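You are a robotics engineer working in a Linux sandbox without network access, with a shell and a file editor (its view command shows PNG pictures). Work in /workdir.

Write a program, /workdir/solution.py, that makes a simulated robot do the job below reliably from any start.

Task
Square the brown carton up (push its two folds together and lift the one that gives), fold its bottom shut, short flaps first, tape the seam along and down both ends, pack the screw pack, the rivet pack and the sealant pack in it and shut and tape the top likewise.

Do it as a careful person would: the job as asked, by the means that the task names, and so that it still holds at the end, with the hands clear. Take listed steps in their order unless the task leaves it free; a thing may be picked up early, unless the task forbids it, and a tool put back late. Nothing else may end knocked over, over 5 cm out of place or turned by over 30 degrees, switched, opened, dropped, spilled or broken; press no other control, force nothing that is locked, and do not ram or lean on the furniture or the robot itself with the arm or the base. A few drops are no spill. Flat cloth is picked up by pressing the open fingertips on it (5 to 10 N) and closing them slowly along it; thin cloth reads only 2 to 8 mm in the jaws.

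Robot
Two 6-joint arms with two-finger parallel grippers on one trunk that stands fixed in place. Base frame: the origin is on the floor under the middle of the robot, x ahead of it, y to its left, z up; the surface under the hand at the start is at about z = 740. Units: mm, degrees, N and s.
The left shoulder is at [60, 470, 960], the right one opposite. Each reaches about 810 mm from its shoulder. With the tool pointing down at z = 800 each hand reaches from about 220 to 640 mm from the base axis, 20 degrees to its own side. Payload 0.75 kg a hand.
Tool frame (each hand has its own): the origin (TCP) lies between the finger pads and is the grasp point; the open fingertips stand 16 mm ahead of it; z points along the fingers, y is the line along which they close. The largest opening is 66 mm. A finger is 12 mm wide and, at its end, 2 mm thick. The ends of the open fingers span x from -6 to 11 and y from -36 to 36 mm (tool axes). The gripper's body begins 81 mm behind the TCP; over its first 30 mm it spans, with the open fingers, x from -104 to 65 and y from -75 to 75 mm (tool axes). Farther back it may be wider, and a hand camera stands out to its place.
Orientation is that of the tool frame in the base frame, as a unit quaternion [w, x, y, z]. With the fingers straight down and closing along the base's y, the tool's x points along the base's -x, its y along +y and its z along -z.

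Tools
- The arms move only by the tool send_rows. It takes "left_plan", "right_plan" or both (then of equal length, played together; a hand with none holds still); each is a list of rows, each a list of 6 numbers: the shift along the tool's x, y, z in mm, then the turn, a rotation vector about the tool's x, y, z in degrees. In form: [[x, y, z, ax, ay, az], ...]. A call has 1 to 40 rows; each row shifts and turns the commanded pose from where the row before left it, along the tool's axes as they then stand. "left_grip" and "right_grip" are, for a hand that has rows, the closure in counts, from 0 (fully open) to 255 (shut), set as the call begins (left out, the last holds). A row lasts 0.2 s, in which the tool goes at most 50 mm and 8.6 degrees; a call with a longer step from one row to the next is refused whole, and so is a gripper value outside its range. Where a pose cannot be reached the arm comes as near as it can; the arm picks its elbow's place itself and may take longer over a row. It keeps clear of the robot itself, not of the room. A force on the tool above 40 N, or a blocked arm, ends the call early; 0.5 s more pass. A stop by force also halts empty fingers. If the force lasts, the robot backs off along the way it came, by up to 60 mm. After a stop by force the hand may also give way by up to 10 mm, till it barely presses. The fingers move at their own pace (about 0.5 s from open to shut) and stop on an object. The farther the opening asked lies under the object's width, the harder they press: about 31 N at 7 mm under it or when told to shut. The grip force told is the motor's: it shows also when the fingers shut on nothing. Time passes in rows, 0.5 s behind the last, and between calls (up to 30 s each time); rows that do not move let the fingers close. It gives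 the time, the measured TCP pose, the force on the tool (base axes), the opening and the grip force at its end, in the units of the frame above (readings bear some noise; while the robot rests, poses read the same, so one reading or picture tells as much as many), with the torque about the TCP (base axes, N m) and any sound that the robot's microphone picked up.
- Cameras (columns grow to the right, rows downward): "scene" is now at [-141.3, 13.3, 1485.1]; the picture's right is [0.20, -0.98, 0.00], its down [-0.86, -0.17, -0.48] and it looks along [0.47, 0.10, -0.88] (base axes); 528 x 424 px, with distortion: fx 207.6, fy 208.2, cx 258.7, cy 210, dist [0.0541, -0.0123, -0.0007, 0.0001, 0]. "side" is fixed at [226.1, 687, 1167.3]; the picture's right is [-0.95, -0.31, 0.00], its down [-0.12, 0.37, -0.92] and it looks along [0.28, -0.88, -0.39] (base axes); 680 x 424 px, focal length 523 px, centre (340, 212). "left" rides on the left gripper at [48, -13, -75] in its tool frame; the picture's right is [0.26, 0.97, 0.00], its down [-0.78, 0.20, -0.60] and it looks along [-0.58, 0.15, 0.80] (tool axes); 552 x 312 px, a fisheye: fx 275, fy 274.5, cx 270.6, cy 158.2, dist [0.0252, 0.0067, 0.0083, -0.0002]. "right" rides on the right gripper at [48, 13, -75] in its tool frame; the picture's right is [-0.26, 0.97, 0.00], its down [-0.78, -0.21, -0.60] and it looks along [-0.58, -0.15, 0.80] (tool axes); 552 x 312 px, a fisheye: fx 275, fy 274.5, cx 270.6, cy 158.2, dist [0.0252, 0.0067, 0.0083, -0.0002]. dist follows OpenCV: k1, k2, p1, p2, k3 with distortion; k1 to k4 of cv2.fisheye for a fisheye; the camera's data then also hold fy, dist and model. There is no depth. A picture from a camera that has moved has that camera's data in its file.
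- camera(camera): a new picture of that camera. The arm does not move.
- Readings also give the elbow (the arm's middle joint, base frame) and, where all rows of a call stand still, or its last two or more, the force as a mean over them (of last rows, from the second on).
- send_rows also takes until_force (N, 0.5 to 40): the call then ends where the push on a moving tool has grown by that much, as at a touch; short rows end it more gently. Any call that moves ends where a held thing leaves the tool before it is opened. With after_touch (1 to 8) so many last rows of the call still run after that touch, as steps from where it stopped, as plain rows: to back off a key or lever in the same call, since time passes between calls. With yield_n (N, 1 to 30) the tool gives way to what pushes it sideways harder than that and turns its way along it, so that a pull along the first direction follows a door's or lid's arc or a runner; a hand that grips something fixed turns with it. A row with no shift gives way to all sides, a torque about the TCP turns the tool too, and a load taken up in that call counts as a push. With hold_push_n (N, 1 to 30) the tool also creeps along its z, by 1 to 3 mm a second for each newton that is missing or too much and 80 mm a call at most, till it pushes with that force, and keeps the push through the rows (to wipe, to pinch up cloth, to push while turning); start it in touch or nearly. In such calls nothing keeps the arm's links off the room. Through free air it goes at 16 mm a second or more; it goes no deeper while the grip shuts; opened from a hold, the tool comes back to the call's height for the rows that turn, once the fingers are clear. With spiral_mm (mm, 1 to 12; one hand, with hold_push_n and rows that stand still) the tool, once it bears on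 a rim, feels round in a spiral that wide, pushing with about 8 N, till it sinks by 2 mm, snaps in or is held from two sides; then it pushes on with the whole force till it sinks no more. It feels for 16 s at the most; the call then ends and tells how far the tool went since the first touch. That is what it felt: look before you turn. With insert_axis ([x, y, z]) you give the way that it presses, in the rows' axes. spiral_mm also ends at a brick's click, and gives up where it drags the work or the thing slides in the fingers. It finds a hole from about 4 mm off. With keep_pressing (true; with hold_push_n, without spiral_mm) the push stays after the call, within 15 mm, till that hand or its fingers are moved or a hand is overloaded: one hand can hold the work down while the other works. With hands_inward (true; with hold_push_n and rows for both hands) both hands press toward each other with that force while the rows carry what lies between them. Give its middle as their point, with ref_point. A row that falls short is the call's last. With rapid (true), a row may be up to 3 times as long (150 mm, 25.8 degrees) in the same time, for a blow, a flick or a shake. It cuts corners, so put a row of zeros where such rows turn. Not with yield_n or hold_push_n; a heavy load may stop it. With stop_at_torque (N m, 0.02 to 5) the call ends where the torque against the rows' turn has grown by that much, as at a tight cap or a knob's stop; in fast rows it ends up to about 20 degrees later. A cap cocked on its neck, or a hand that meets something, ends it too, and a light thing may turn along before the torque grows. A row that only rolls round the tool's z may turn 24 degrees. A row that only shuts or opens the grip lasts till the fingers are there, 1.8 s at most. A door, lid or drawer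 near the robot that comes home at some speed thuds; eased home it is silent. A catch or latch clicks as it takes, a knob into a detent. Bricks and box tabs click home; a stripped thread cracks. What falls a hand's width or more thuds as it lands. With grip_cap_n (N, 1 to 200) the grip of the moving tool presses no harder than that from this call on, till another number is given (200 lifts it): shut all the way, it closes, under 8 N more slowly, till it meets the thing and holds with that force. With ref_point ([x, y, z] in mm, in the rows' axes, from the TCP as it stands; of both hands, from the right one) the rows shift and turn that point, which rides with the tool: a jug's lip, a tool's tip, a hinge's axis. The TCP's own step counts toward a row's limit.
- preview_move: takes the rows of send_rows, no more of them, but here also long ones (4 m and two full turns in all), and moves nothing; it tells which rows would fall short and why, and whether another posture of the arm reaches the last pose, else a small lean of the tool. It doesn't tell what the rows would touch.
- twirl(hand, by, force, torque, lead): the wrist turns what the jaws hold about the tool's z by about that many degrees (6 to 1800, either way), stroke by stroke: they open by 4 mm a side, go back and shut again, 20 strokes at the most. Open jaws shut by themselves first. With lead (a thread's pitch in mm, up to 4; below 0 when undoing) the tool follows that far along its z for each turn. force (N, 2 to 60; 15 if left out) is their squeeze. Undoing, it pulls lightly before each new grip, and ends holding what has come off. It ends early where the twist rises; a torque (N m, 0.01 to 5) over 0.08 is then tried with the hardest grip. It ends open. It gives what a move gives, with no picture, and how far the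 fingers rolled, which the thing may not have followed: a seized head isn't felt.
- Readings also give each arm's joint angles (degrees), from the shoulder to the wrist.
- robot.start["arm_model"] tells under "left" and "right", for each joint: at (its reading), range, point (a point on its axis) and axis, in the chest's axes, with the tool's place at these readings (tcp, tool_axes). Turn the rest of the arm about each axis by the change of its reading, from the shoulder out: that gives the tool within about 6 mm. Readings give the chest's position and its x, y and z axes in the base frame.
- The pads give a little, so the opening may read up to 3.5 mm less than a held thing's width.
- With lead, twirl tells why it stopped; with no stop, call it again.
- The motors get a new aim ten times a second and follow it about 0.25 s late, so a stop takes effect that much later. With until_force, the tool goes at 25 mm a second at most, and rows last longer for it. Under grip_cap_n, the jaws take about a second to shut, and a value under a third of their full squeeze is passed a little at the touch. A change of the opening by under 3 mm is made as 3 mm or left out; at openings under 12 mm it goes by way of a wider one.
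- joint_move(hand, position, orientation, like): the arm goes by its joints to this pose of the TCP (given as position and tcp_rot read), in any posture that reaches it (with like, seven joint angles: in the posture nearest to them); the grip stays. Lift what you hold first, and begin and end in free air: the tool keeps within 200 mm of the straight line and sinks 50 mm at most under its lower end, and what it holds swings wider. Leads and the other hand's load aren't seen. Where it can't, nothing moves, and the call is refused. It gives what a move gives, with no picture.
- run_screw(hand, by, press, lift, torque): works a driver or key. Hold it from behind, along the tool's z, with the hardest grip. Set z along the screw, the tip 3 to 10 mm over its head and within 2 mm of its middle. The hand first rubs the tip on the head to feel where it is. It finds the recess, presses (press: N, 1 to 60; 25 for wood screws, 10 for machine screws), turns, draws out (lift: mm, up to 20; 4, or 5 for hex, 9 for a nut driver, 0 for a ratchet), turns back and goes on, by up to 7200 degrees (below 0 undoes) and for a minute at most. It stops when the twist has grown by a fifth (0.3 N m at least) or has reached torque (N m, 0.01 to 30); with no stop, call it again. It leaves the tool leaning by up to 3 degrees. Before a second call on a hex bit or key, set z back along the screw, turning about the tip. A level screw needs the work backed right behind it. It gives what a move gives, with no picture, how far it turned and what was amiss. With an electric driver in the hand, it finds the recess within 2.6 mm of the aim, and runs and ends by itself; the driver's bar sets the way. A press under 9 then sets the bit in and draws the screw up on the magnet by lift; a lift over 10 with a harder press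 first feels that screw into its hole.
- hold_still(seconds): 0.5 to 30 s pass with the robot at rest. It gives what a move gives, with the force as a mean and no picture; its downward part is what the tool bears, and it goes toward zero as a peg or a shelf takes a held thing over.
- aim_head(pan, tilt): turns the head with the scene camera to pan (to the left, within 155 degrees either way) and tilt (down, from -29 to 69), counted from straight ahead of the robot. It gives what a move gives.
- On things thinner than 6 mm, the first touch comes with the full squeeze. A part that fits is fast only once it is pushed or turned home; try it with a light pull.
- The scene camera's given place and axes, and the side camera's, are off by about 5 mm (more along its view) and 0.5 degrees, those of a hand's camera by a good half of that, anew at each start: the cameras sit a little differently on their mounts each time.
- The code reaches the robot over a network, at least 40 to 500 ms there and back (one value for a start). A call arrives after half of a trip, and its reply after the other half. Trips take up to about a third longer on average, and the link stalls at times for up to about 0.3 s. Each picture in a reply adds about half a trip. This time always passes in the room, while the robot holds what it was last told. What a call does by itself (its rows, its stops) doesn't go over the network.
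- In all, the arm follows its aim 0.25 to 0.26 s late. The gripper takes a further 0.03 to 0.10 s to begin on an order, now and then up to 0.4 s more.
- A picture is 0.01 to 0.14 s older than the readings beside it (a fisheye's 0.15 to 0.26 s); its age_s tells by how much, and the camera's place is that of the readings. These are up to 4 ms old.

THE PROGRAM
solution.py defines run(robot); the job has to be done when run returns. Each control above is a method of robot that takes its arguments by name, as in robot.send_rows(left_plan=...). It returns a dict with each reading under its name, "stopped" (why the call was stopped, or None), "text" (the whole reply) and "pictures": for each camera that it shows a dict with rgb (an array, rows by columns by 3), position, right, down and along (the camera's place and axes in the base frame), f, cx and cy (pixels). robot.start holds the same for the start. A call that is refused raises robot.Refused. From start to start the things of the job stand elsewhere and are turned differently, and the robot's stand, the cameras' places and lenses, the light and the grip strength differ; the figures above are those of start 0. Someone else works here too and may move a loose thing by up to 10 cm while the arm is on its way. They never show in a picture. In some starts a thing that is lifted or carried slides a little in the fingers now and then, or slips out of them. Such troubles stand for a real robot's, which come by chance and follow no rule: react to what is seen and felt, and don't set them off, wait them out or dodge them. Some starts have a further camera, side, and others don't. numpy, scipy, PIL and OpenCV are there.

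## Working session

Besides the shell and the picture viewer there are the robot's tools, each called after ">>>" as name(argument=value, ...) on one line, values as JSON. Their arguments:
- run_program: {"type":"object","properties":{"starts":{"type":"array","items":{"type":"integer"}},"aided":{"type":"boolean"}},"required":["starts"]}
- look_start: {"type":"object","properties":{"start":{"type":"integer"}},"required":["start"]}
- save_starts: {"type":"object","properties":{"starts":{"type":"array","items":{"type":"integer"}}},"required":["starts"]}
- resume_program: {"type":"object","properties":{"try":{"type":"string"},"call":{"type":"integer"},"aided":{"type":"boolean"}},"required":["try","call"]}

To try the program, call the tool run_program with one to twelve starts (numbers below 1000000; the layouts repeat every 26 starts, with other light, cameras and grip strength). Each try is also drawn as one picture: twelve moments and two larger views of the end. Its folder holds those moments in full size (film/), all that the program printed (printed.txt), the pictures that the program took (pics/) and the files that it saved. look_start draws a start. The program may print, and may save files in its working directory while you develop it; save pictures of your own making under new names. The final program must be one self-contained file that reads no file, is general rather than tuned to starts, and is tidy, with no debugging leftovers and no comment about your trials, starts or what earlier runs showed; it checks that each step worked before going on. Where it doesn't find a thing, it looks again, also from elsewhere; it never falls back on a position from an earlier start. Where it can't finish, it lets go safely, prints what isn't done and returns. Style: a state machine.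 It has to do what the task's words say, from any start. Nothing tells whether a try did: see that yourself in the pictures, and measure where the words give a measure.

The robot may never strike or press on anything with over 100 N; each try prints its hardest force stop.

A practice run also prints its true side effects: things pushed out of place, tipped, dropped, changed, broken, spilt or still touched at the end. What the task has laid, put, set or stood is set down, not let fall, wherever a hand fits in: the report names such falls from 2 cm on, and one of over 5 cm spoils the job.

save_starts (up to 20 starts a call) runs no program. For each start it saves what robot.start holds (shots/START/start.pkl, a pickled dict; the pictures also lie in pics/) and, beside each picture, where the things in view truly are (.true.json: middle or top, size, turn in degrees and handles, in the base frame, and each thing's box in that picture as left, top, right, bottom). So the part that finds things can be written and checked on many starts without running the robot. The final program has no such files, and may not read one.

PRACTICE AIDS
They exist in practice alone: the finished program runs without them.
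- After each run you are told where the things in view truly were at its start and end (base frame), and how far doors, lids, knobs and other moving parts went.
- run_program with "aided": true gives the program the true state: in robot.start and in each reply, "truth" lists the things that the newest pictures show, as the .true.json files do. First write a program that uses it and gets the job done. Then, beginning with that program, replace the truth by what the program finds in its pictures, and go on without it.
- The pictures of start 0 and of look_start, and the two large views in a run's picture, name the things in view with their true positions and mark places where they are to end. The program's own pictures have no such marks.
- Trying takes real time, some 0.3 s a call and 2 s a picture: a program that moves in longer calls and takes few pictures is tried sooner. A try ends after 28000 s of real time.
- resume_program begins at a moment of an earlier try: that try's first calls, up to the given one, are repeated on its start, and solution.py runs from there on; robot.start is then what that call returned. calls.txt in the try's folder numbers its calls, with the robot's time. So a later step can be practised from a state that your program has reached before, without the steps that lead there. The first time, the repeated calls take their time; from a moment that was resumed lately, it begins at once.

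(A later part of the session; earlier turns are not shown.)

>>> run_program(starts=[332,333,334,335,336,337,338,339,340,341,342,343])

```text
start 332: the program ran to its end; ended at 1049 s after 441 calls; force stops 0; side effects: none; picture: runs/148_start332/film.png
truly, at the start (base frame, mm): brown carton middle [403.0, -225.0, 742.0], turned -104.0 degrees; screw pack middle [308.0, 17.0, 760.0], turned 162.0 degrees; brown carton inside top [359.0, -215.0, 828.0], turned -104.0 degrees; rivet pack middle [362.0, 123.0, 758.0], turned -94.0 degrees; sealant pack middle [499.0, 42.0, 757.0], turned 33.0 degrees; brown carton back wall middle [362.0, -390.0, 752.0], turned to 178.0 degrees (shut 90.0, open 0.0); brown carton back top flap middle [453.0, -413.0, 752.0], turned to 0.0 degrees (shut 90.0, open 0.0); brown carton back bottom flap middle [271.0, -368.0, 752.0], turned to 0.0 degrees (shut 90.0, open 0.0); brown carton front top flap middle [494.0, -248.0, 742.0], turned to 0.0 degrees (shut 90.0, open 0.0); brown carton left wall middle [411.0, -191.0, 749.0], turned to 2.0 degrees (shut 90.0, open 0.0); brown carton front bottom flap middle [311.0, -203.0, 742.0], turned to 0.0 degrees (shut 90.0, open 0.0); brown carton left top flap middle [498.0, -213.0, 749.0], turned to 0.0 degrees (shut 90.0, open 0.0); brown carton left bottom flap middle [324.0, -170.0, 749.0], turned to 0.0 degrees (shut 90.0, open 0.0); red tape gun middle [394.0, -617.0, 769.0], turned 12.0 degrees; carton leaflet middle [704.0, -226.0, 873.0], turned -87.0 degrees
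truly, at the end (base frame, mm): brown carton middle [478.0, -137.0, 792.0], turned -77.0 degrees; screw pack middle [424.0, -100.0, 767.0], turned -163.0 degrees; brown carton inside top [394.0, -157.0, 748.0], turned -77.0 degrees; rivet pack middle [442.0, -205.0, 765.0], turned -165.0 degrees; sealant pack middle [364.0, -169.0, 764.0], turned -166.0 degrees; brown carton right top flap middle [411.0, -237.0, 839.0], turned to 90.0 degrees (shut 90.0, open 0.0); red tape gun middle [392.0, -618.0, 769.0], turned 13.0 degrees; brown carton right wall middle [422.0, -278.0, 792.0], turned to 87.8 degrees (shut 90.0, open 0.0); brown carton back top flap middle [353.0, -173.0, 843.0], turned to 90.2 degrees (shut 90.0, open 0.0)
truly, parts that move: brown carton back wall turns from 90 (shut) to 0 (open) degrees: 178 at the start, 89.9 to 178 on the way, 92.2 at the end; brown carton back top flap turns from 90 (shut) to 0 (open) degrees: 0 at the start, -1.9 to 90.3 on the way, 90.2 at the end; brown carton back bottom flap turns from 90 (shut) to 0 (open) degrees: 0 at the start, -8.6 to 90.3 on the way, 90 at the end; brown carton front top flap turns from 90 (shut) to 0 (open) degrees: 0 at the start, 0 to 90.3 on the way, 90.3 at the end; brown carton left wall turns from 90 (shut) to 0 (open) degrees: 2 at the start, 2 to 90.1 on the way, 87.8 at the end; brown carton front bottom flap turns from 90 (shut) to 0 (open) degrees: 0 at the start, -0.9 to 90.3 on the way, 90 at the end; brown carton left top flap turns from 90 (shut) to 0 (open) degrees: 0 at the start, -0.2 to 106.7 on the way, 90 at the end; brown carton left bottom flap turns from 90 (shut) to 0 (open) degrees: 0 at the start, 0 to 106.9 on the way, 89.7 at the end

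start 333: the program ran to its end; ended at 1326 s after 550 calls; force stops 2, the hardest at 45 N; side effects: none; picture: runs/148_start333/film.png
truly, at the start (base frame, mm): brown carton middle [468.0, -131.0, 742.0], turned -100.0 degrees; screw pack middle [380.0, 103.0, 760.0], turned -5.0 degrees; brown carton inside top [424.0, -123.0, 828.0], turned -100.0 degrees; rivet pack middle [458.0, 229.0, 758.0], turned -88.0 degrees; sealant pack middle [559.0, 137.0, 757.0], turned 1.0 degrees; brown carton front bottom flap middle [375.0, -115.0, 742.0], turned to 0.0 degrees (shut 90.0, open 0.0); brown carton back bottom flap middle [346.0, -282.0, 752.0], turned to 0.0 degrees (shut 90.0, open 0.0); brown carton left bottom flap middle [385.0, -81.0, 749.0], turned to 0.0 degrees (shut 90.0, open 0.0); brown carton back wall middle [438.0, -298.0, 752.0], turned to 178.0 degrees (shut 90.0, open 0.0); brown carton left wall middle [474.0, -97.0, 749.0], turned to 2.0 degrees (shut 90.0, open 0.0); brown carton right bottom flap middle [343.0, -317.0, 745.0], turned to -0.0 degrees (shut 90.0, open 0.0); brown carton front top flap middle [560.0, -147.0, 742.0], turned to 0.0 degrees (shut 90.0, open 0.0); brown carton left top flap middle [562.0, -112.0, 749.0], turned to 0.0 degrees (shut 90.0, open 0.0); brown carton back top flap middle [531.0, -315.0, 752.0], turned to 0.0 degrees (shut 90.0, open 0.0); red tape gun middle [496.0, -516.0, 769.0], turned 6.0 degrees; carton leaflet middle [755.0, -40.0, 873.0], turned -92.0 degrees
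truly, at the end (base frame, mm): brown carton middle [487.0, -136.0, 792.0], turned -75.0 degrees; screw pack middle [420.0, -106.0, 767.0], turned 16.0 degrees; brown carton inside top [403.0, -159.0, 748.0], turned -75.0 degrees; rivet pack middle [446.0, -211.0, 765.0], turned -167.0 degrees; sealant pack middle [366.0, -174.0, 764.0], turned -163.0 degrees; brown carton right top flap middle [423.0, -238.0, 839.0], turned to 90.0 degrees (shut 90.0, open 0.0); brown carton right wall middle [435.0, -279.0, 792.0], turned to 87.8 degrees (shut 90.0, open 0.0); red tape gun middle [497.0, -518.0, 769.0], turned 6.0 degrees; brown carton back top flap middle [363.0, -176.0, 843.0], turned to 90.2 degrees (shut 90.0, open 0.0)
truly, parts that move: brown carton front bottom flap turns from 90 (shut) to 0 (open) degrees: 0 at the start, -1.5 to 90.3 on the way, 90 at the end; brown carton back bottom flap turns from 90 (shut) to 0 (open) degrees: 0 at the start, -8.7 to 90.3 on the way, 90 at the end; brown carton left bottom flap turns from 90 (shut) to 0 (open) degrees: 0 at the start, 0 to 108.5 on the way, 89.7 at the end; brown carton back wall turns from 90 (shut) to 0 (open) degrees: 178 at the start, 88.8 to 178 on the way, 92.2 at the end; brown carton left wall turns from 90 (shut) to 0 (open) degrees: 2 at the start, 2 to 91.2 on the way, 87.8 at the end; brown carton right bottom flap turns from 90 (shut) to 0 (open) degrees: -0 at the start, -1.8 to 110.6 on the way, 89.7 at the end; brown carton front top flap turns from 90 (shut) to 0 (open) degrees: 0 at the start, -3.4 to 90.3 on the way, 90.3 at the end; brown carton left top flap turns from 90 (shut) to 0 (open) degrees: 0 at the start, -0.3 to 114.1 on the way, 90 at the end
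fold_right: an arm was stopped on its way
keep_shut: the carton has turned too far to be taped
keep_shut: the carton has turned too far to be taped
shut_again: an arm was stopped on its way
fetch_gun: the tape gun has not come along

start 334: the program ran to its end; ended at 1185 s after 442 calls; force stops 0; side effects: none; picture: runs/148_start334/film.png
truly, at the start (base frame, mm): brown carton middle [337.0, -125.0, 742.0], turned -68.0 degrees; screw pack middle [326.0, 149.0, 760.0], turned -61.0 degrees; brown carton inside top [295.0, -142.0, 828.0], turned -68.0 degrees; rivet pack middle [425.0, 275.0, 758.0], turned -95.0 degrees; sealant pack middle [475.0, 167.0, 757.0], turned -85.0 degrees; brown carton left wall middle [324.0, -93.0, 749.0], turned to 2.0 degrees (shut 90.0, open 0.0); brown carton left bottom flap middle [240.0, -126.0, 749.0], turned to 0.0 degrees (shut 90.0, open 0.0); brown carton front bottom flap middle [249.0, -160.0, 742.0], turned to 0.0 degrees (shut 90.0, open 0.0); brown carton left top flap middle [407.0, -59.0, 749.0], turned to 0.0 degrees (shut 90.0, open 0.0); brown carton front top flap middle [424.0, -91.0, 742.0], turned to 0.0 degrees (shut 90.0, open 0.0); brown carton back wall middle [399.0, -283.0, 752.0], turned to 178.0 degrees (shut 90.0, open 0.0); brown carton back bottom flap middle [312.0, -318.0, 752.0], turned to 0.0 degrees (shut 90.0, open 0.0); brown carton back top flap middle [486.0, -249.0, 752.0], turned to 0.0 degrees (shut 90.0, open 0.0)
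truly, at the end (base frame, mm): brown carton middle [489.0, -138.0, 792.0], turned -78.0 degrees; screw pack middle [432.0, -98.0, 767.0], turned 17.0 degrees; brown carton inside top [405.0, -156.0, 748.0], turned -78.0 degrees; rivet pack middle [451.0, -204.0, 765.0], turned -164.0 degrees; sealant pack middle [371.0, -166.0, 764.0], turned 13.0 degrees; red tape gun middle [404.0, -462.0, 769.0], turned -12.0 degrees; brown carton right top flap middle [421.0, -237.0, 839.0], turned to 90.0 degrees (shut 90.0, open 0.0); brown carton right wall middle [431.0, -278.0, 792.0], turned to 87.7 degrees (shut 90.0, open 0.0)
truly, parts that move: brown carton left wall turns from 90 (shut) to 0 (open) degrees: 2 at the start, 2 to 90.7 on the way, 87.7 at the end; brown carton left bottom flap turns from 90 (shut) to 0 (open) degrees: 0 at the start, 0 to 103.2 on the way, 89.7 at the end; brown carton front bottom flap turns from 90 (shut) to 0 (open) degrees: 0 at the start, -1.2 to 90.3 on the way, 90 at the end; brown carton left top flap turns from 90 (shut) to 0 (open) degrees: 0 at the start, -0.2 to 107.8 on the way, 90 at the end; brown carton front top flap turns from 90 (shut) to 0 (open) degrees: 0 at the start, -1.6 to 90.3 on the way, 90.3 at the end; brown carton back wall turns from 90 (shut) to 0 (open) degrees: 178 at the start, 89.3 to 178 on the way, 92.3 at the end; brown carton back bottom flap turns from 90 (shut) to 0 (open) degrees: 0 at the start, -7.8 to 90.3 on the way, 90 at the end; brown carton back top flap turns from 90 (shut) to 0 (open) degrees: 0 at the start, -1.2 to 90.3 on the way, 90.2 at the end
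clear_bench: the screw pack has not come along

start 335: the program ran to its end; ended at 969 s after 426 calls; force stops 0; side effects: none; picture: runs/148_start335/film.png
truly, at the start (base frame, mm): brown carton middle [426.0, -145.0, 742.0], turned -90.0 degrees; screw pack middle [327.0, 110.0, 760.0], turned -103.0 degrees; brown carton inside top [382.0, -145.0, 828.0], turned -90.0 degrees; rivet pack middle [467.0, 156.0, 758.0], turned -95.0 degrees; sealant pack middle [556.0, 111.0, 757.0], turned -10.0 degrees; brown carton left bottom flap middle [336.0, -110.0, 749.0], turned to 0.0 degrees (shut 90.0, open 0.0); brown carton left wall middle [426.0, -109.0, 749.0], turned to 2.0 degrees (shut 90.0, open 0.0); brown carton front bottom flap middle [333.0, -145.0, 742.0], turned to 0.0 degrees (shut 90.0, open 0.0); brown carton back bottom flap middle [334.0, -315.0, 752.0], turned to 0.0 degrees (shut 90.0, open 0.0); brown carton back wall middle [427.0, -314.0, 752.0], turned to 178.0 degrees (shut 90.0, open 0.0); brown carton left top flap middle [516.0, -109.0, 749.0], turned to 0.0 degrees (shut 90.0, open 0.0); brown carton front top flap middle [520.0, -144.0, 742.0], turned to 0.0 degrees (shut 90.0, open 0.0); brown carton back top flap middle [521.0, -314.0, 752.0], turned to 0.0 degrees (shut 90.0, open 0.0)
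truly, at the end (base frame, mm): brown carton middle [492.0, -136.0, 792.0], turned -77.0 degrees; screw pack middle [438.0, -105.0, 767.0], turned 19.0 degrees; brown carton inside top [408.0, -156.0, 748.0], turned -77.0 degrees; rivet pack middle [456.0, -208.0, 765.0], turned -167.0 degrees; sealant pack middle [376.0, -164.0, 764.0], turned 13.0 degrees; brown carton right top flap middle [425.0, -235.0, 839.0], turned to 90.0 degrees (shut 90.0, open 0.0); red tape gun middle [452.0, -571.0, 769.0], turned 17.0 degrees; brown carton right wall middle [436.0, -277.0, 792.0], turned to 88.1 degrees (shut 90.0, open 0.0)
truly, parts that move: brown carton left bottom flap turns from 90 (shut) to 0 (open) degrees: 0 at the start, -0.2 to 102.4 on the way, 89.7 at the end; brown carton left wall turns from 90 (shut) to 0 (open) degrees: 2 at the start, 2 to 92.1 on the way, 88.1 at the end; brown carton front bottom flap turns from 90 (shut) to 0 (open) degrees: 0 at the start, -0.7 to 90.3 on the way, 90 at the end; brown carton back bottom flap turns from 90 (shut) to 0 (open) degrees: 0 at the start, -8.6 to 90.3 on the way, 90 at the end; brown carton back wall turns from 90 (shut) to 0 (open) degrees: 178 at the start, 87.9 to 178 on the way, 91.9 at the end; brown carton left top flap turns from 90 (shut) to 0 (open) degrees: 0 at the start, -0.3 to 104.1 on the way, 90 at the end; brown carton front top flap turns from 90 (shut) to 0 (open) degrees: 0 at the start, 0 to 90.3 on the way, 90.3 at the end; brown carton back top flap turns from 90 (shut) to 0 (open) degrees: 0 at the start, -1.2 to 90.3 on the way, 90.2 at the end

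start 336: the program ran to its end; ended at 1452 s after 628 calls; force stops 0; side effects: none; picture: runs/148_start336/film.png
truly, at the start (base frame, mm): screw pack middle [326.0, 44.0, 760.0], turned -74.0 degrees; brown carton inside top [443.0, -232.0, 828.0], turned -91.0 degrees; rivet pack middle [446.0, 109.0, 758.0], turned -69.0 degrees; sealant pack middle [503.0, -4.0, 757.0], turned -122.0 degrees; brown carton back wall middle [486.0, -402.0, 752.0], turned to 178.0 degrees (shut 90.0, open 0.0); brown carton back bottom flap middle [392.0, -401.0, 752.0], turned to 0.0 degrees (shut 90.0, open 0.0); brown carton right wall middle [485.0, -438.0, 745.0], turned to 2.0 degrees (shut 90.0, open 0.0); brown carton right bottom flap middle [395.0, -436.0, 745.0], turned to -0.0 degrees (shut 90.0, open 0.0); brown carton back top flap middle [580.0, -404.0, 752.0], turned to 0.0 degrees (shut 90.0, open 0.0); brown carton right top flap middle [575.0, -439.0, 745.0], turned to -0.0 degrees (shut 90.0, open 0.0); brown carton front bottom flap middle [394.0, -231.0, 742.0], turned to 0.0 degrees (shut 90.0, open 0.0); brown carton left wall middle [488.0, -197.0, 749.0], turned to 2.0 degrees (shut 90.0, open 0.0); brown carton left bottom flap middle [398.0, -196.0, 749.0], turned to 0.0 degrees (shut 90.0, open 0.0); brown carton front top flap middle [582.0, -234.0, 742.0], turned to 0.0 degrees (shut 90.0, open 0.0); brown carton left top flap middle [578.0, -199.0, 749.0], turned to 0.0 degrees (shut 90.0, open 0.0); red tape gun middle [432.0, -623.0, 769.0], turned -11.0 degrees
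truly, at the end (base frame, mm): brown carton middle [416.0, -88.0, 792.0], turned -121.0 degrees; screw pack middle [407.0, -20.0, 767.0], turned -27.0 degrees; brown carton inside top [341.0, -44.0, 748.0], turned -121.0 degrees; rivet pack middle [334.0, -113.0, 765.0], turned 149.0 degrees; sealant pack middle [315.0, -25.0, 764.0], turned -34.0 degrees; red tape gun middle [431.0, -629.0, 769.0], turned -12.0 degrees
truly, parts that move: brown carton back wall turns from 90 (shut) to 0 (open) degrees: 178 at the start, 89.7 to 178 on the way, 92.3 at the end; brown carton back bottom flap turns from 90 (shut) to 0 (open) degrees: 0 at the start, -7.7 to 90.3 on the way, 90 at the end; brown carton right wall turns from 90 (shut) to 0 (open) degrees: 2 at the start, 2 to 90.3 on the way, 87.7 at the end; brown carton right bottom flap turns from 90 (shut) to 0 (open) degrees: -0 at the start, -0.7 to 106.8 on the way, 89.7 at the end; brown carton back top flap turns from 90 (shut) to 0 (open) degrees: 0 at the start, -1.1 to 90.3 on the way, 90.2 at the end; brown carton right top flap turns from 90 (shut) to 0 (open) degrees: -0 at the start, -0 to 111.3 on the way, 89.9 at the end; brown carton front bottom flap turns from 90 (shut) to 0 (open) degrees: 0 at the start, -1.4 to 90.3 on the way, 90 at the end; brown carton left wall turns from 90 (shut) to 0 (open) degrees: 2 at the start, 2 to 90.3 on the way, 87.7 at the end
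tape_left_end: the right hand cannot get to [318. 153. 929.]
keep_shut: the carton has turned too far to be taped
shut_again: an arm was stopped on its way
recover: the carton cannot be made out
recover: the carton cannot be made out
recover: the carton cannot be made out
recover: the carton cannot be made out
recover: the carton cannot be made out
recover: the carton cannot be made out
recover: the carton cannot be made out
recover: the carton cannot be made out
recover: the carton cannot be made out
recover: the carton cannot be made out
Not done: shutting and taping its top

start 337: the program ran to its end; ended at 1043 s after 429 calls; force stops 0; side effects: none; picture: runs/148_start337/film.png
truly, at the start (base frame, mm): brown carton middle [395.0, -190.0, 742.0], turned -84.0 degrees; screw pack middle [370.0, 16.0, 760.0], turned -106.0 degrees; brown carton inside top [351.0, -195.0, 828.0], turned -84.0 degrees; rivet pack middle [446.0, 127.0, 758.0], turned -90.0 degrees; sealant pack middle [515.0, 12.0, 757.0], turned -58.0 degrees; brown carton left wall middle [391.0, -155.0, 749.0], turned to 2.0 degrees (shut 90.0, open 0.0); brown carton front bottom flap middle [302.0, -200.0, 742.0], turned to 0.0 degrees (shut 90.0, open 0.0); brown carton left bottom flap middle [302.0, -164.0, 749.0], turned to 0.0 degrees (shut 90.0, open 0.0); brown carton back wall middle [413.0, -359.0, 752.0], turned to 178.0 degrees (shut 90.0, open 0.0); brown carton back bottom flap middle [319.0, -369.0, 752.0], turned to 0.0 degrees (shut 90.0, open 0.0); brown carton front top flap middle [488.0, -180.0, 742.0], turned to 0.0 degrees (shut 90.0, open 0.0); brown carton left top flap middle [481.0, -146.0, 749.0], turned to 0.0 degrees (shut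 90.0, open 0.0); brown carton back top flap middle [506.0, -349.0, 752.0], turned to 0.0 degrees (shut 90.0, open 0.0)
truly, at the end (base frame, mm): brown carton middle [482.0, -136.0, 792.0], turned -77.0 degrees; screw pack middle [428.0, -97.0, 767.0], turned 16.0 degrees; brown carton inside top [398.0, -156.0, 748.0], turned -77.0 degrees; rivet pack middle [448.0, -207.0, 765.0], turned -166.0 degrees; sealant pack middle [370.0, -166.0, 764.0], turned 13.0 degrees; brown carton right top flap middle [415.0, -236.0, 839.0], turned to 90.0 degrees (shut 90.0, open 0.0); brown carton right wall middle [426.0, -277.0, 792.0], turned to 87.8 degrees (shut 90.0, open 0.0); brown carton back top flap middle [357.0, -172.0, 843.0], turned to 90.2 degrees (shut 90.0, open 0.0)
truly, parts that move: brown carton left wall turns from 90 (shut) to 0 (open) degrees: 2 at the start, 2 to 90.2 on the way, 87.8 at the end; brown carton front bottom flap turns from 90 (shut) to 0 (open) degrees: 0 at the start, -0.9 to 90.3 on the way, 90 at the end; brown carton left bottom flap turns from 90 (shut) to 0 (open) degrees: 0 at the start, 0 to 98.7 on the way, 89.7 at the end; brown carton back wall turns from 90 (shut) to 0 (open) degrees: 178 at the start, 89.8 to 178 on the way, 92.2 at the end; brown carton back bottom flap turns from 90 (shut) to 0 (open) degrees: 0 at the start, -7.5 to 90.3 on the way, 90 at the end; brown carton front top flap turns from 90 (shut) to 0 (open) degrees: 0 at the start, -2.2 to 90.3 on the way, 90.3 at the end; brown carton left top flap turns from 90 (shut) to 0 (open) degrees: 0 at the start, -0.3 to 109 on the way, 90 at the end; brown carton back top flap turns from 90 (shut) to 0 (open) degrees: 0 at the start, -1.5 to 90.3 on the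 way, 90.2 at the end

start 338: the program ran to its end; ended at 980 s after 428 calls; force stops 0; side effects: none; picture: runs/148_start338/film.png
truly, at the start (base frame, mm): brown carton middle [480.0, -120.0, 742.0], turned -119.0 degrees; screw pack middle [335.0, 146.0, 760.0], turned -3.0 degrees; brown carton inside top [441.0, -99.0, 828.0], turned -119.0 degrees; rivet pack middle [428.0, 231.0, 758.0], turned -87.0 degrees; sealant pack middle [552.0, 128.0, 757.0], turned -63.0 degrees; brown carton back bottom flap middle [316.0, -225.0, 752.0], turned to 0.0 degrees (shut 90.0, open 0.0); brown carton right bottom flap middle [303.0, -257.0, 745.0], turned to -0.0 degrees (shut 90.0, open 0.0); brown carton back wall middle [399.0, -270.0, 752.0], turned to 178.0 degrees (shut 90.0, open 0.0); brown carton front bottom flap middle [398.0, -76.0, 742.0], turned to 0.0 degrees (shut 90.0, open 0.0); brown carton left bottom flap middle [418.0, -47.0, 749.0], turned to 0.0 degrees (shut 90.0, open 0.0); brown carton left wall middle [497.0, -90.0, 749.0], turned to 2.0 degrees (shut 90.0, open 0.0); brown carton back top flap middle [481.0, -315.0, 752.0], turned to 0.0 degrees (shut 90.0, open 0.0); brown carton front top flap middle [562.0, -165.0, 742.0], turned to 0.0 degrees (shut 90.0, open 0.0); brown carton left top flap middle [576.0, -133.0, 749.0], turned to 0.0 degrees (shut 90.0, open 0.0)
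truly, at the end (base frame, mm): brown carton middle [494.0, -137.0, 792.0], turned -76.0 degrees; screw pack middle [441.0, -99.0, 767.0], turned 18.0 degrees; brown carton inside top [410.0, -158.0, 748.0], turned -76.0 degrees; rivet pack middle [460.0, -211.0, 765.0], turned -165.0 degrees; sealant pack middle [382.0, -171.0, 764.0], turned 15.0 degrees; brown carton right top flap middle [428.0, -238.0, 839.0], turned to 90.0 degrees (shut 90.0, open 0.0); red tape gun middle [479.0, -539.0, 769.0], turned -4.0 degrees; brown carton right wall middle [440.0, -279.0, 792.0], turned to 87.7 degrees (shut 90.0, open 0.0); brown carton back top flap middle [369.0, -174.0, 843.0], turned to 90.2 degrees (shut 90.0, open 0.0)
truly, parts that move: brown carton back bottom flap turns from 90 (shut) to 0 (open) degrees: 0 at the start, -8.8 to 90.3 on the way, 90 at the end; brown carton right bottom flap turns from 90 (shut) to 0 (open) degrees: -0 at the start, -0.5 to 109.9 on the way, 89.7 at the end; brown carton back wall turns from 90 (shut) to 0 (open) degrees: 178 at the start, 89.6 to 178 on the way, 92.3 at the end; brown carton front bottom flap turns from 90 (shut) to 0 (open) degrees: 0 at the start, -0.8 to 90.3 on the way, 90 at the end; brown carton left bottom flap turns from 90 (shut) to 0 (open) degrees: 0 at the start, 0 to 107 on the way, 89.7 at the end; brown carton left wall turns from 90 (shut) to 0 (open) degrees: 2 at the start, 2 to 90.4 on the way, 87.7 at the end; brown carton back top flap turns from 90 (shut) to 0 (open) degrees: 0 at the start, -0.7 to 90.3 on the way, 90.2 at the end; brown carton front top flap turns from 90 (shut) to 0 (open) degrees: 0 at the start, -1.6 to 90.3 on the way, 90.3 at the end

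start 339: the program ran to its end; ended at 1018 s after 427 calls; force stops 0; side effects: none; picture: runs/148_start339/film.png
truly, at the start (base frame, mm): brown carton middle [392.0, -99.0, 742.0], turned -58.0 degrees; screw pack middle [377.0, 96.0, 760.0], turned -120.0 degrees; brown carton inside top [354.0, -122.0, 828.0], turned -58.0 degrees; rivet pack middle [428.0, 209.0, 758.0], turned -78.0 degrees; sealant pack middle [591.0, 114.0, 757.0], turned -32.0 degrees; brown carton left bottom flap middle [297.0, -116.0, 749.0], turned to 0.0 degrees (shut 90.0, open 0.0); brown carton front bottom flap middle [312.0, -148.0, 742.0], turned to 0.0 degrees (shut 90.0, open 0.0); brown carton left wall middle [374.0, -69.0, 749.0], turned to 2.0 degrees (shut 90.0, open 0.0); brown carton left top flap middle [450.0, -21.0, 749.0], turned to 0.0 degrees (shut 90.0, open 0.0); brown carton front top flap middle [472.0, -49.0, 742.0], turned to 0.0 degrees (shut 90.0, open 0.0); brown carton back bottom flap middle [402.0, -292.0, 752.0], turned to 0.0 degrees (shut 90.0, open 0.0); brown carton back wall middle [482.0, -243.0, 752.0], turned to 178.0 degrees (shut 90.0, open 0.0); brown carton right bottom flap middle [424.0, -320.0, 745.0], turned to -0.0 degrees (shut 90.0, open 0.0); brown carton right wall middle [500.0, -273.0, 745.0], turned to 2.0 degrees (shut 90.0, open 0.0); brown carton back top flap middle [561.0, -194.0, 752.0], turned to 0.0 degrees (shut 90.0, open 0.0); brown carton right top flap middle [577.0, -225.0, 745.0], turned to -0.0 degrees (shut 90.0, open 0.0)
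truly, at the end (base frame, mm): brown carton middle [477.0, -138.0, 792.0], turned -77.0 degrees; screw pack middle [421.0, -102.0, 767.0], turned 18.0 degrees; brown carton inside top [393.0, -158.0, 748.0], turned -77.0 degrees; rivet pack middle [441.0, -209.0, 765.0], turned -168.0 degrees; sealant pack middle [361.0, -172.0, 764.0], turned 13.0 degrees; brown carton right top flap middle [409.0, -238.0, 839.0], turned to 90.0 degrees (shut 90.0, open 0.0); red tape gun middle [429.0, -518.0, 769.0], turned 1.0 degrees; brown carton right wall middle [420.0, -280.0, 792.0], turned to 87.7 degrees (shut 90.0, open 0.0)
truly, parts that move: brown carton left bottom flap turns from 90 (shut) to 0 (open) degrees: 0 at the start, 0 to 108.6 on the way, 89.7 at the end; brown carton front bottom flap turns from 90 (shut) to 0 (open) degrees: 0 at the start, -1.4 to 90.3 on the way, 90 at the end; brown carton left wall turns from 90 (shut) to 0 (open) degrees: 2 at the start, 2 to 90.3 on the way, 87.7 at the end; brown carton left top flap turns from 90 (shut) to 0 (open) degrees: 0 at the start, -0.1 to 108.6 on the way, 90 at the end; brown carton front top flap turns from 90 (shut) to 0 (open) degrees: 0 at the start, -1.5 to 90.3 on the way, 90.3 at the end; brown carton back bottom flap turns from 90 (shut) to 0 (open) degrees: 0 at the start, -7.9 to 90.3 on the way, 90 at the end; brown carton back wall turns from 90 (shut) to 0 (open) degrees: 178 at the start, 89.7 to 178 on the way, 92.3 at the end; brown carton right bottom flap turns from 90 (shut) to 0 (open) degrees: -0 at the start, -0.7 to 100.2 on the way, 89.7 at the end

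start 340: the program ran to its end; ended at 975 s after 439 calls; force stops 0; side effects: none; picture: runs/148_start340/film.png
truly, at the start (base frame, mm): brown carton middle [519.0, -160.0, 742.0], turned -111.0 degrees; screw pack middle [329.0, 69.0, 760.0], turned 140.0 degrees; brown carton inside top [478.0, -145.0, 828.0], turned -111.0 degrees; rivet pack middle [476.0, 123.0, 758.0], turned -118.0 degrees; sealant pack middle [469.0, 36.0, 757.0], turned -80.0 degrees; brown carton left bottom flap middle [448.0, -96.0, 749.0], turned to 0.0 degrees (shut 90.0, open 0.0); brown carton front bottom flap middle [432.0, -127.0, 742.0], turned to 0.0 degrees (shut 90.0, open 0.0); brown carton back bottom flap middle [372.0, -286.0, 752.0], turned to 0.0 degrees (shut 90.0, open 0.0); brown carton right bottom flap middle [363.0, -321.0, 745.0], turned to -0.0 degrees (shut 90.0, open 0.0); brown carton left wall middle [532.0, -127.0, 749.0], turned to 2.0 degrees (shut 90.0, open 0.0); brown carton back wall middle [460.0, -319.0, 752.0], turned to 178.0 degrees (shut 90.0, open 0.0)
truly, at the end (base frame, mm): brown carton middle [490.0, -137.0, 792.0], turned -77.0 degrees; screw pack middle [432.0, -98.0, 767.0], turned -162.0 degrees; brown carton inside top [406.0, -157.0, 748.0], turned -77.0 degrees; rivet pack middle [452.0, -205.0, 765.0], turned -165.0 degrees; sealant pack middle [371.0, -166.0, 764.0], turned 15.0 degrees; brown carton right top flap middle [423.0, -237.0, 839.0], turned to 90.0 degrees (shut 90.0, open 0.0); brown carton right wall middle [434.0, -278.0, 792.0], turned to 87.8 degrees (shut 90.0, open 0.0); brown carton back top flap middle [365.0, -173.0, 843.0], turned to 90.2 degrees (shut 90.0, open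 0.0); red tape gun middle [480.0, -620.0, 769.0], turned 14.0 degrees
truly, parts that move: brown carton left bottom flap turns from 90 (shut) to 0 (open) degrees: 0 at the start, 0 to 112.3 on the way, 89.7 at the end; brown carton front bottom flap turns from 90 (shut) to 0 (open) degrees: 0 at the start, -0.7 to 90.3 on the way, 90 at the end; brown carton back bottom flap turns from 90 (shut) to 0 (open) degrees: 0 at the start, -8.3 to 90.3 on the way, 90 at the end; brown carton right bottom flap turns from 90 (shut) to 0 (open) degrees: -0 at the start, -0.1 to 107.8 on the way, 89.7 at the end; brown carton left wall turns from 90 (shut) to 0 (open) degrees: 2 at the start, 2 to 90.1 on the way, 87.8 at the end; brown carton back wall turns from 90 (shut) to 0 (open) degrees: 178 at the start, 90 to 178 on the way, 92.2 at the end; brown carton left top flap turns from 90 (shut) to 0 (open) degrees: 0 at the start, -0.4 to 110.8 on the way, 90 at the end; brown carton front top flap turns from 90 (shut) to 0 (open) degrees: 0 at the start, -2.3 to 90.3 on the way, 90.3 at the end

start 341: the program ran to its end; ended at 1046 s after 461 calls; force stops 0; side effects: none; picture: runs/148_start341/film.png
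truly, at the start (base frame, mm): brown carton middle [489.0, -132.0, 742.0], turned -120.0 degrees; screw pack middle [387.0, 134.0, 760.0], turned -93.0 degrees; brown carton inside top [451.0, -110.0, 828.0], turned -120.0 degrees; rivet pack middle [421.0, 228.0, 758.0], turned -92.0 degrees; sealant pack middle [520.0, 119.0, 757.0], turned 143.0 degrees; brown carton left bottom flap middle [429.0, -57.0, 749.0], turned to 0.0 degrees (shut 90.0, open 0.0); brown carton back bottom flap middle [323.0, -233.0, 752.0], turned to 0.0 degrees (shut 90.0, open 0.0); brown carton front bottom flap middle [408.0, -86.0, 742.0], turned to 0.0 degrees (shut 90.0, open 0.0); brown carton right bottom flap middle [309.0, -265.0, 745.0], turned to -0.0 degrees (shut 90.0, open 0.0); brown carton left wall middle [507.0, -102.0, 749.0], turned to 2.0 degrees (shut 90.0, open 0.0); brown carton back wall middle [405.0, -280.0, 752.0], turned to 178.0 degrees (shut 90.0, open 0.0); brown carton back top flap middle [486.0, -326.0, 752.0], turned to 0.0 degrees (shut 90.0, open 0.0)
truly, at the end (base frame, mm): brown carton middle [485.0, -134.0, 792.0], turned -77.0 degrees; screw pack middle [429.0, -98.0, 767.0], turned 16.0 degrees; brown carton inside top [401.0, -154.0, 748.0], turned -77.0 degrees; rivet pack middle [447.0, -208.0, 765.0], turned -166.0 degrees; sealant pack middle [367.0, -165.0, 764.0], turned -167.0 degrees; brown carton right top flap middle [419.0, -234.0, 839.0], turned to 90.0 degrees (shut 90.0, open 0.0); red tape gun middle [455.0, -526.0, 769.0], turned 8.0 degrees; brown carton right wall middle [430.0, -276.0, 792.0], turned to 87.8 degrees (shut 90.0, open 0.0); brown carton back top flap middle [360.0, -171.0, 843.0], turned to 90.2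 degrees (shut 90.0, open 0.0)
truly, parts that move: brown carton left bottom flap turns from 90 (shut) to 0 (open) degrees: 0 at the start, 0 to 107 on the way, 89.7 at the end; brown carton back bottom flap turns from 90 (shut) to 0 (open) degrees: 0 at the start, -8.8 to 90.3 on the way, 90 at the end; brown carton front bottom flap turns from 90 (shut) to 0 (open) degrees: 0 at the start, -0.9 to 90.3 on the way, 90 at the end; brown carton right bottom flap turns from 90 (shut) to 0 (open) degrees: -0 at the start, -0.6 to 109.4 on the way, 89.7 at the end; brown carton left wall turns from 90 (shut) to 0 (open) degrees: 2 at the start, 2 to 90.6 on the way, 87.8 at the end; brown carton back wall turns from 90 (shut) to 0 (open) degrees: 178 at the start, 89.4 to 178 on the way, 92.2 at the end; brown carton back top flap turns from 90 (shut) to 0 (open) degrees: 0 at the start, -0.9 to 90.3 on the way, 90.2 at the end; brown carton left top flap turns from 90 (shut) to 0 (open) degrees: 0 at the start, -0.3 to 108.4 on the way, 90 at the end
return_gun: an arm was stopped on its way

start 342: the program ran to its end; ended at 1062 s after 430 calls; force stops 0; side effects: none; picture: runs/148_start342/film.png
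truly, at the start (base frame, mm): brown carton middle [463.0, -76.0, 742.0], turned -105.0 degrees; screw pack middle [347.0, 114.0, 760.0], turned 108.0 degrees; brown carton inside top [420.0, -64.0, 828.0], turned -105.0 degrees; rivet pack middle [449.0, 223.0, 758.0], turned -109.0 degrees; sealant pack middle [495.0, 122.0, 757.0], turned -85.0 degrees; brown carton front bottom flap middle [372.0, -51.0, 742.0], turned to 0.0 degrees (shut 90.0, open 0.0); brown carton left bottom flap middle [385.0, -18.0, 749.0], turned to 0.0 degrees (shut 90.0, open 0.0); brown carton back bottom flap middle [328.0, -215.0, 752.0], turned to 0.0 degrees (shut 90.0, open 0.0); brown carton left wall middle [472.0, -42.0, 749.0], turned to 2.0 degrees (shut 90.0, open 0.0); brown carton back wall middle [419.0, -240.0, 752.0], turned to 178.0 degrees (shut 90.0, open 0.0); brown carton right bottom flap middle [323.0, -250.0, 745.0], turned to -0.0 degrees (shut 90.0, open 0.0); brown carton left top flap middle [559.0, -65.0, 749.0], turned to 0.0 degrees (shut 90.0, open 0.0); brown carton front top flap middle [553.0, -100.0, 742.0], turned to 0.0 degrees (shut 90.0, open 0.0); brown carton back top flap middle [509.0, -264.0, 752.0], turned to 0.0 degrees (shut 90.0, open 0.0)
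truly, at the end (base frame, mm): brown carton middle [492.0, -133.0, 792.0], turned -76.0 degrees; screw pack middle [432.0, -100.0, 767.0], turned -165.0 degrees; brown carton inside top [408.0, -154.0, 748.0], turned -76.0 degrees; rivet pack middle [456.0, -206.0, 765.0], turned -165.0 degrees; sealant pack middle [373.0, -162.0, 764.0], turned 15.0 degrees; brown carton right top flap middle [426.0, -234.0, 839.0], turned to 90.0 degrees (shut 90.0, open 0.0); red tape gun middle [476.0, -519.0, 769.0], turned 1.0 degrees; brown carton right wall middle [438.0, -276.0, 792.0], turned to 87.8 degrees (shut 90.0, open 0.0); brown carton back top flap middle [367.0, -171.0, 843.0], turned to 90.2 degrees (shut 90.0, open 0.0)
truly, parts that move: brown carton front bottom flap turns from 90 (shut) to 0 (open) degrees: 0 at the start, -1.5 to 90.3 on the way, 90 at the end; brown carton left bottom flap turns from 90 (shut) to 0 (open) degrees: 0 at the start, 0 to 100.6 on the way, 89.7 at the end; brown carton back bottom flap turns from 90 (shut) to 0 (open) degrees: 0 at the start, -8.6 to 90.3 on the way, 90 at the end; brown carton left wall turns from 90 (shut) to 0 (open) degrees: 2 at the start, 2 to 90.3 on the way, 87.8 at the end; brown carton back wall turns from 90 (shut) to 0 (open) degrees: 178 at the start, 89.7 to 178 on the way, 92.2 at the end; brown carton right bottom flap turns from 90 (shut) to 0 (open) degrees: -0 at the start, -0.4 to 107 on the way, 89.7 at the end; brown carton left top flap turns from 90 (shut) to 0 (open) degrees: 0 at the start, -0.3 to 109.7 on the way, 90 at the end; brown carton front top flap turns from 90 (shut) to 0 (open) degrees: 0 at the start, -2.9 to 90.3 on the way, 90.3 at the end

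start 343: the program ran to its end; ended at 1023 s after 435 calls; force stops 0; side effects: none; picture: runs/148_start343/film.png
truly, at the start (base frame, mm): brown carton middle [507.0, -209.0, 742.0], turned -95.0 degrees; screw pack middle [311.0, 74.0, 760.0], turned 59.0 degrees; brown carton inside top [462.0, -205.0, 828.0], turned -95.0 degrees; rivet pack middle [382.0, 188.0, 758.0], turned -88.0 degrees; sealant pack middle [483.0, 64.0, 757.0], turned -86.0 degrees; brown carton back bottom flap middle [399.0, -370.0, 752.0], turned to 0.0 degrees (shut 90.0, open 0.0); brown carton front bottom flap middle [413.0, -201.0, 742.0], turned to 0.0 degrees (shut 90.0, open 0.0); brown carton left bottom flap middle [420.0, -166.0, 749.0], turned to 0.0 degrees (shut 90.0, open 0.0); brown carton back wall middle [493.0, -378.0, 752.0], turned to 178.0 degrees (shut 90.0, open 0.0); brown carton left wall middle [510.0, -174.0, 749.0], turned to 2.0 degrees (shut 90.0, open 0.0); brown carton right bottom flap middle [400.0, -406.0, 745.0], turned to -0.0 degrees (shut 90.0, open 0.0); brown carton back top flap middle [586.0, -386.0, 752.0], turned to 0.0 degrees (shut 90.0, open 0.0); brown carton front top flap middle [600.0, -217.0, 742.0], turned to 0.0 degrees (shut 90.0, open 0.0); brown carton left top flap middle [599.0, -181.0, 749.0], turned to 0.0 degrees (shut 90.0, open 0.0); red tape gun middle [459.0, -568.0, 769.0], turned 3.0 degrees; carton leaflet middle [744.0, -62.0, 873.0], turned -72.0 degrees
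truly, at the end (base frame, mm): brown carton middle [489.0, -134.0, 792.0], turned -79.0 degrees; screw pack middle [432.0, -93.0, 767.0], turned -165.0 degrees; brown carton inside top [404.0, -151.0, 748.0], turned -79.0 degrees; rivet pack middle [446.0, -203.0, 765.0], turned -168.0 degrees; sealant pack middle [367.0, -154.0, 764.0], turned 10.0 degrees; brown carton right top flap middle [418.0, -231.0, 839.0], turned to 90.0 degrees (shut 90.0, open 0.0); brown carton right wall middle [428.0, -273.0, 792.0], turned to 87.8 degrees (shut 90.0, open 0.0); red tape gun middle [460.0, -570.0, 769.0], turned 2.0 degrees; brown carton back top flap middle [362.0, -165.0, 843.0], turned to 90.2 degrees (shut 90.0, open 0.0)
truly, parts that move: brown carton back bottom flap turns from 90 (shut) to 0 (open) degrees: 0 at the start, -8.9 to 90.3 on the way, 90 at the end; brown carton front bottom flap turns from 90 (shut) to 0 (open) degrees: 0 at the start, -1.1 to 90.3 on the way, 90 at the end; brown carton left bottom flap turns from 90 (shut) to 0 (open) degrees: 0 at the start, 0 to 108.3 on the way, 89.7 at the end; brown carton back wall turns from 90 (shut) to 0 (open) degrees: 178 at the start, 89.4 to 178 on the way, 92.2 at the end; brown carton left wall turns from 90 (shut) to 0 (open) degrees: 2 at the start, 2 to 90.6 on the way, 87.8 at the end; brown carton right bottom flap turns from 90 (shut) to 0 (open) degrees: -0 at the start, -0 to 102.7 on the way, 89.7 at the end; brown carton back top flap turns from 90 (shut) to 0 (open) degrees: 0 at the start, -3 to 90.3 on the way, 90.2 at the end; brown carton front top flap turns from 90 (shut) to 0 (open) degrees: 0 at the start, -0.1 to 90.3 on the way, 90.3 at the end
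```

```bash
cd /workdir && cat exp/tapes.py && python3 exp/tapes.py 148; ls runs/148_start336 | head; ls runs/148_start336/pics | tail -40 | tr '\n' ' '
```

```text
# the pictures of both end walls after each taping, from clean runs
import sys,glob,json,cv2,numpy as np
rows=[]
for d in sorted(glob.glob(f'/workdir/runs/{sys.argv[1]}_*')):
    T=[]
    for f in sorted(glob.glob(d+'/pics/*_left.json')+glob.glob(d+'/pics/*_right.json')):
        n=int(f.split('/')[-1][:3]); 
        if n>200 and 'left' in f:
            r=min((g for g in glob.glob(d+'/pics/*_right.png') if int(g.split('/')[-1][:3])>n),default=None)
            T+=[f[:-4]+'png',r]
    T=[cv2.resize(cv2.imread(f)[:230,110:440],None,fx=.5,fy=.5,interpolation=cv2.INTER_AREA) for f in T[-4:] if f]
    if len(T)==4:
        cv2.putText(T[0],d[-3:],(2,14),0,.5,(0,255,255),1); rows.append(np.hstack(T))
rows+=[rows[0]*0]*(len(rows)%2)
cv2.imwrite('/workdir/v/a.png',np.vstack([np.hstack(rows[k:k+2]) for k in range(0,len(rows),2)]))
calls.txt
film
film.png
pics
printed.txt
solution.py
614_scene.json 614_scene.png 615_scene.json 615_scene.png 617_scene.json 617_scene.png 621_left.json 621_left.png 625_right.json 625_right.png 628_scene.json 628_scene.png 629_scene.json 629_scene.png 631_scene.json 631_scene.png 635_left.json 635_left.png 639_right.json 639_right.png 642_scene.json 642_scene.png 643_scene.json 643_scene.png 645_scene.json 645_scene.png 649_left.json 649_left.png 653_right.json 653_right.png 656_scene.json 656_scene.png 657_scene.json 657_scene.png 659_scene.json 659_scene.png 663_left.json 663_left.png 667_right.json 667_right.png 
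```

View /workdir/v/a.png

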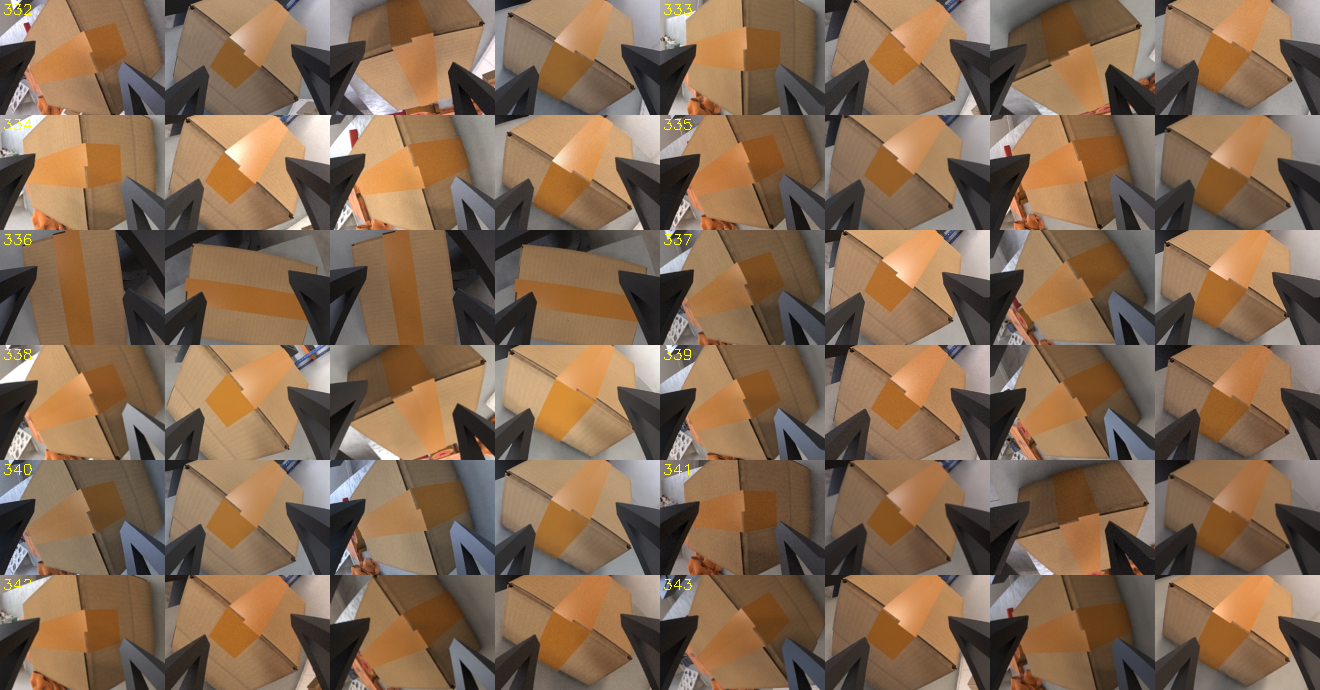

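View /workdir/runs/148_start336/film.png

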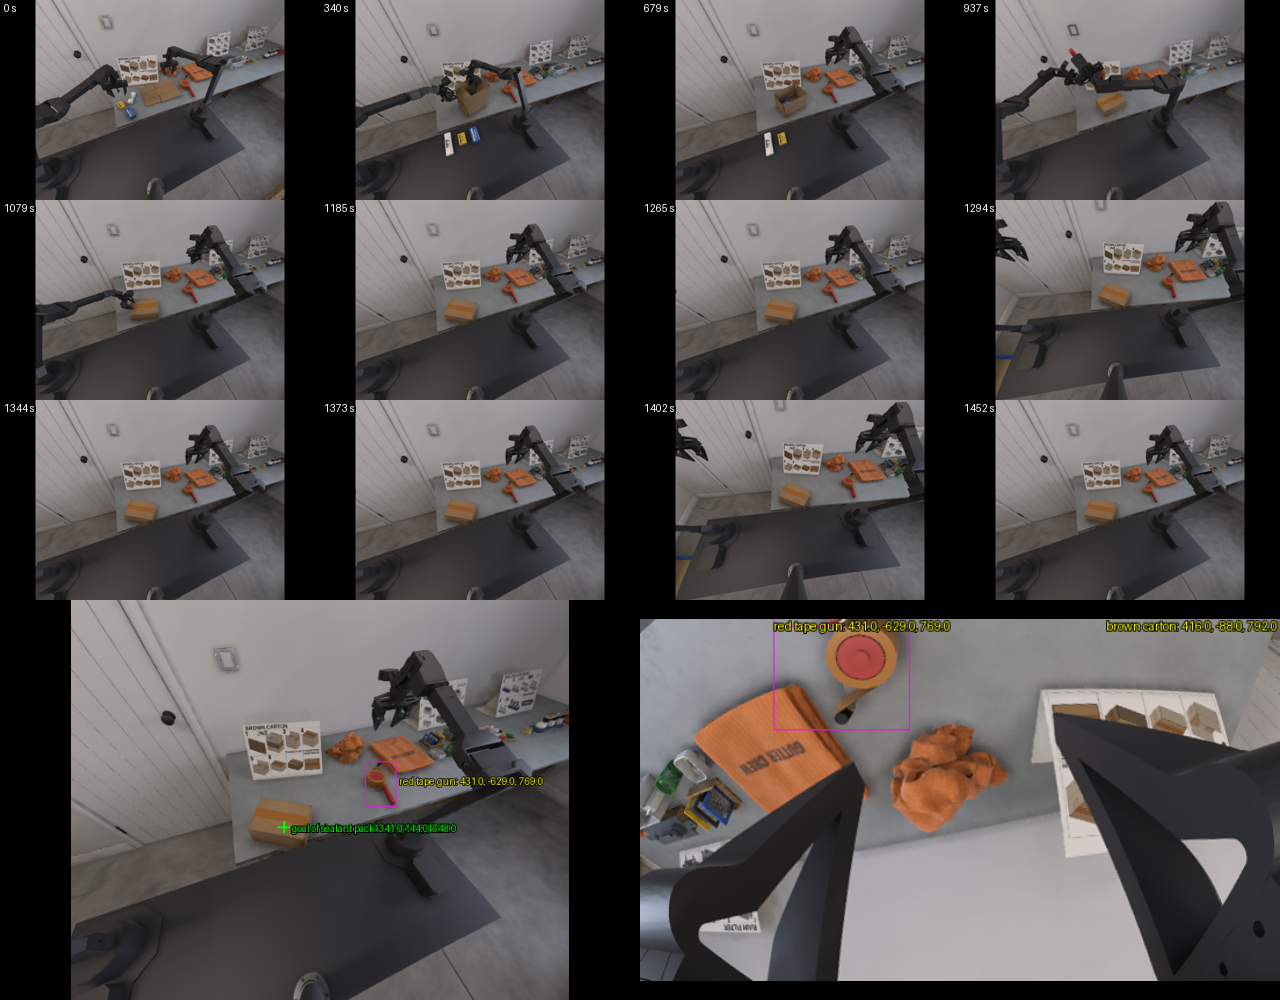

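```bash
cd /workdir && cat exp/seq.py exp/sheet.py | head -40; ls runs/148_start336/pics | grep png | tr '\n' ' ' | cut -c1-2500; echo; grep -n "stop\|Stop\|refus" runs/148_start336/calls.txt | cut -c1-220 | head; sed -n 395,400p runs/148_start336/calls.txt | cut -c1-250
```

```text
# seq.py RUN_startN first last: the calls with their lengths and pictures
import sys; sys.path.insert(0,'/workdir/exp')
from restate import *
run,a,b=sys.argv[1],int(sys.argv[2]),int(sys.argv[3]); P={c:(h,os.path.basename(f)[:3]) for c,h,f in pictures(run)}
L=[l.split() for l in open(f'/workdir/runs/{run}/calls.txt')]; t=0; o=[]
for l in L:
    c=int(l[0]); d=float(l[1])-t; t=float(l[1])
    if a<=c<=b: o.append(f'[{c}:{P[c][0][0]}{P[c][1]}@{t:.0f}]' if c in P else f'{c}:{d:.1f}' if l[-1]=='send_rows' else f'{c}:{l[-1][:4]}')
print(' '.join(o))
# sheet.py RUN_startN pic pic ...  (fNN for film frames) -> v/a.png
import sys,glob,cv2,numpy as np,os
I=[]
for n in sys.argv[1:]:
    if 'start' in n: run=n; continue
    f=sorted(glob.glob(f'/workdir/runs/{run}/film/{n[1:]}_*.png' if n[0]=='f' else f'/workdir/runs/{run}/pics/{int(n):03d}_*.png'))[0]; i=cv2.imread(f)
    i=cv2.resize(i[70:310,100:440],(408,288),interpolation=cv2.INTER_CUBIC) if i.shape[1]==528 else cv2.resize(i[:,55:497] if i.shape[1]==552 else i,(408,288),interpolation=cv2.INTER_AREA)
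    cv2.putText(i,run[-3:]+' '+os.path.basename(f)[:-4],(2,14),0,.45,(0,255,255),1); I.append(i)
I+=[I[0]*0]*(-len(I)%3 if len(I)>3 else 0)
cv2.imwrite('/workdir/v/a.png',np.vstack([np.hstack(I[k:k+3]) for k in range(0,len(I),3)]))
000_left.png 000_right.png 000_scene.png 000_side.png 007_scene.png 008_scene.png 012_left.png 015_left.png 019_left.png 023_left.png 027_left.png 030_left.png 036_right.png 039_right.png 043_right.png 047_right.png 050_right.png 055_right.png 058_scene.png 059_scene.png 060_scene.png 061_scene.png 066_left.png 070_left.png 084_scene.png 085_scene.png 086_scene.png 091_left.png 094_left.png 108_scene.png 109_scene.png 110_scene.png 115_left.png 118_left.png 132_scene.png 133_scene.png 134_scene.png 135_scene.png 136_scene.png 137_scene.png 143_scene.png 144_scene.png 150_scene.png 151_scene.png 164_scene.png 174_scene.png 181_scene.png 186_scene.png 196_scene.png 199_scene.png 217_scene.png 218_scene.png 222_right.png 225_right.png 232_right.png 237_right.png 273_right.png 279_scene.png 280_scene.png 283_left.png 287_right.png 289_scene.png 295_scene.png 301_scene.png 303_scene.png 304_scene.png 305_scene.png 306_scene.png 310_right.png 313_right.png 319_scene.png 326_scene.png 329_right.png 331_scene.png 332_scene.png 333_scene.png 337_right.png 340_right.png 346_scene.png 353_scene.png 356_right.png 358_scene.png 359_scene.png 363_right.png 366_right.png 373_scene.png 380_scene.png 383_right.png 385_scene.png 390_scene.png 391_scene.png 408_scene.png 409_scene.png 413_right.png 416_right.png 423_right.png 432_right.png 454_right.png 459_scene.png 460_scene.png 461_scene.png 464_left.png 466_scene.png 472_scene.png 478_scene.png 484_scene.png 492_scene.png 496_scene.png 497_scene.png 498_scene.png 504_scene.png 511_scene.png 513_scene.png 517_left.png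 530_scene.png 531_scene.png 533_scene.png 537_left.png 541_right.png 544_scene.png 545_scene.png 547_scene.png 551_left.png 555_right.png 558_scene.png 559_scene.png 561_scene.png 565_left.png 569_right.png 572_scene.png 573_scene.png 575_scene.png 579_left.png 583_right.png 586_scene.png 587_scene.png 589_scene.png 593_left.png 597_right.png 600_scene.png 601_scene.png 603_scene.png 607_left.png 611_right.png 614_scene.png 615_scene.png 617_scene.png 621_left.png 625_right.png 628_scene.png 629_scene.png 631_scene.png 635_left.png 639_right.png 642_scene.png 643_scene.png 645_scene.png 649_left.png 653_right.png 656_scene.png 657_scene.png 659_scene.png 663_left.png 667_right.png 

395 897.8 s send_rows
396 898.6 s send_rows
397 899.5 s send_rows
398 900.8 s send_rows
399 902.1 s send_rows
400 903.4 s send_rows
```

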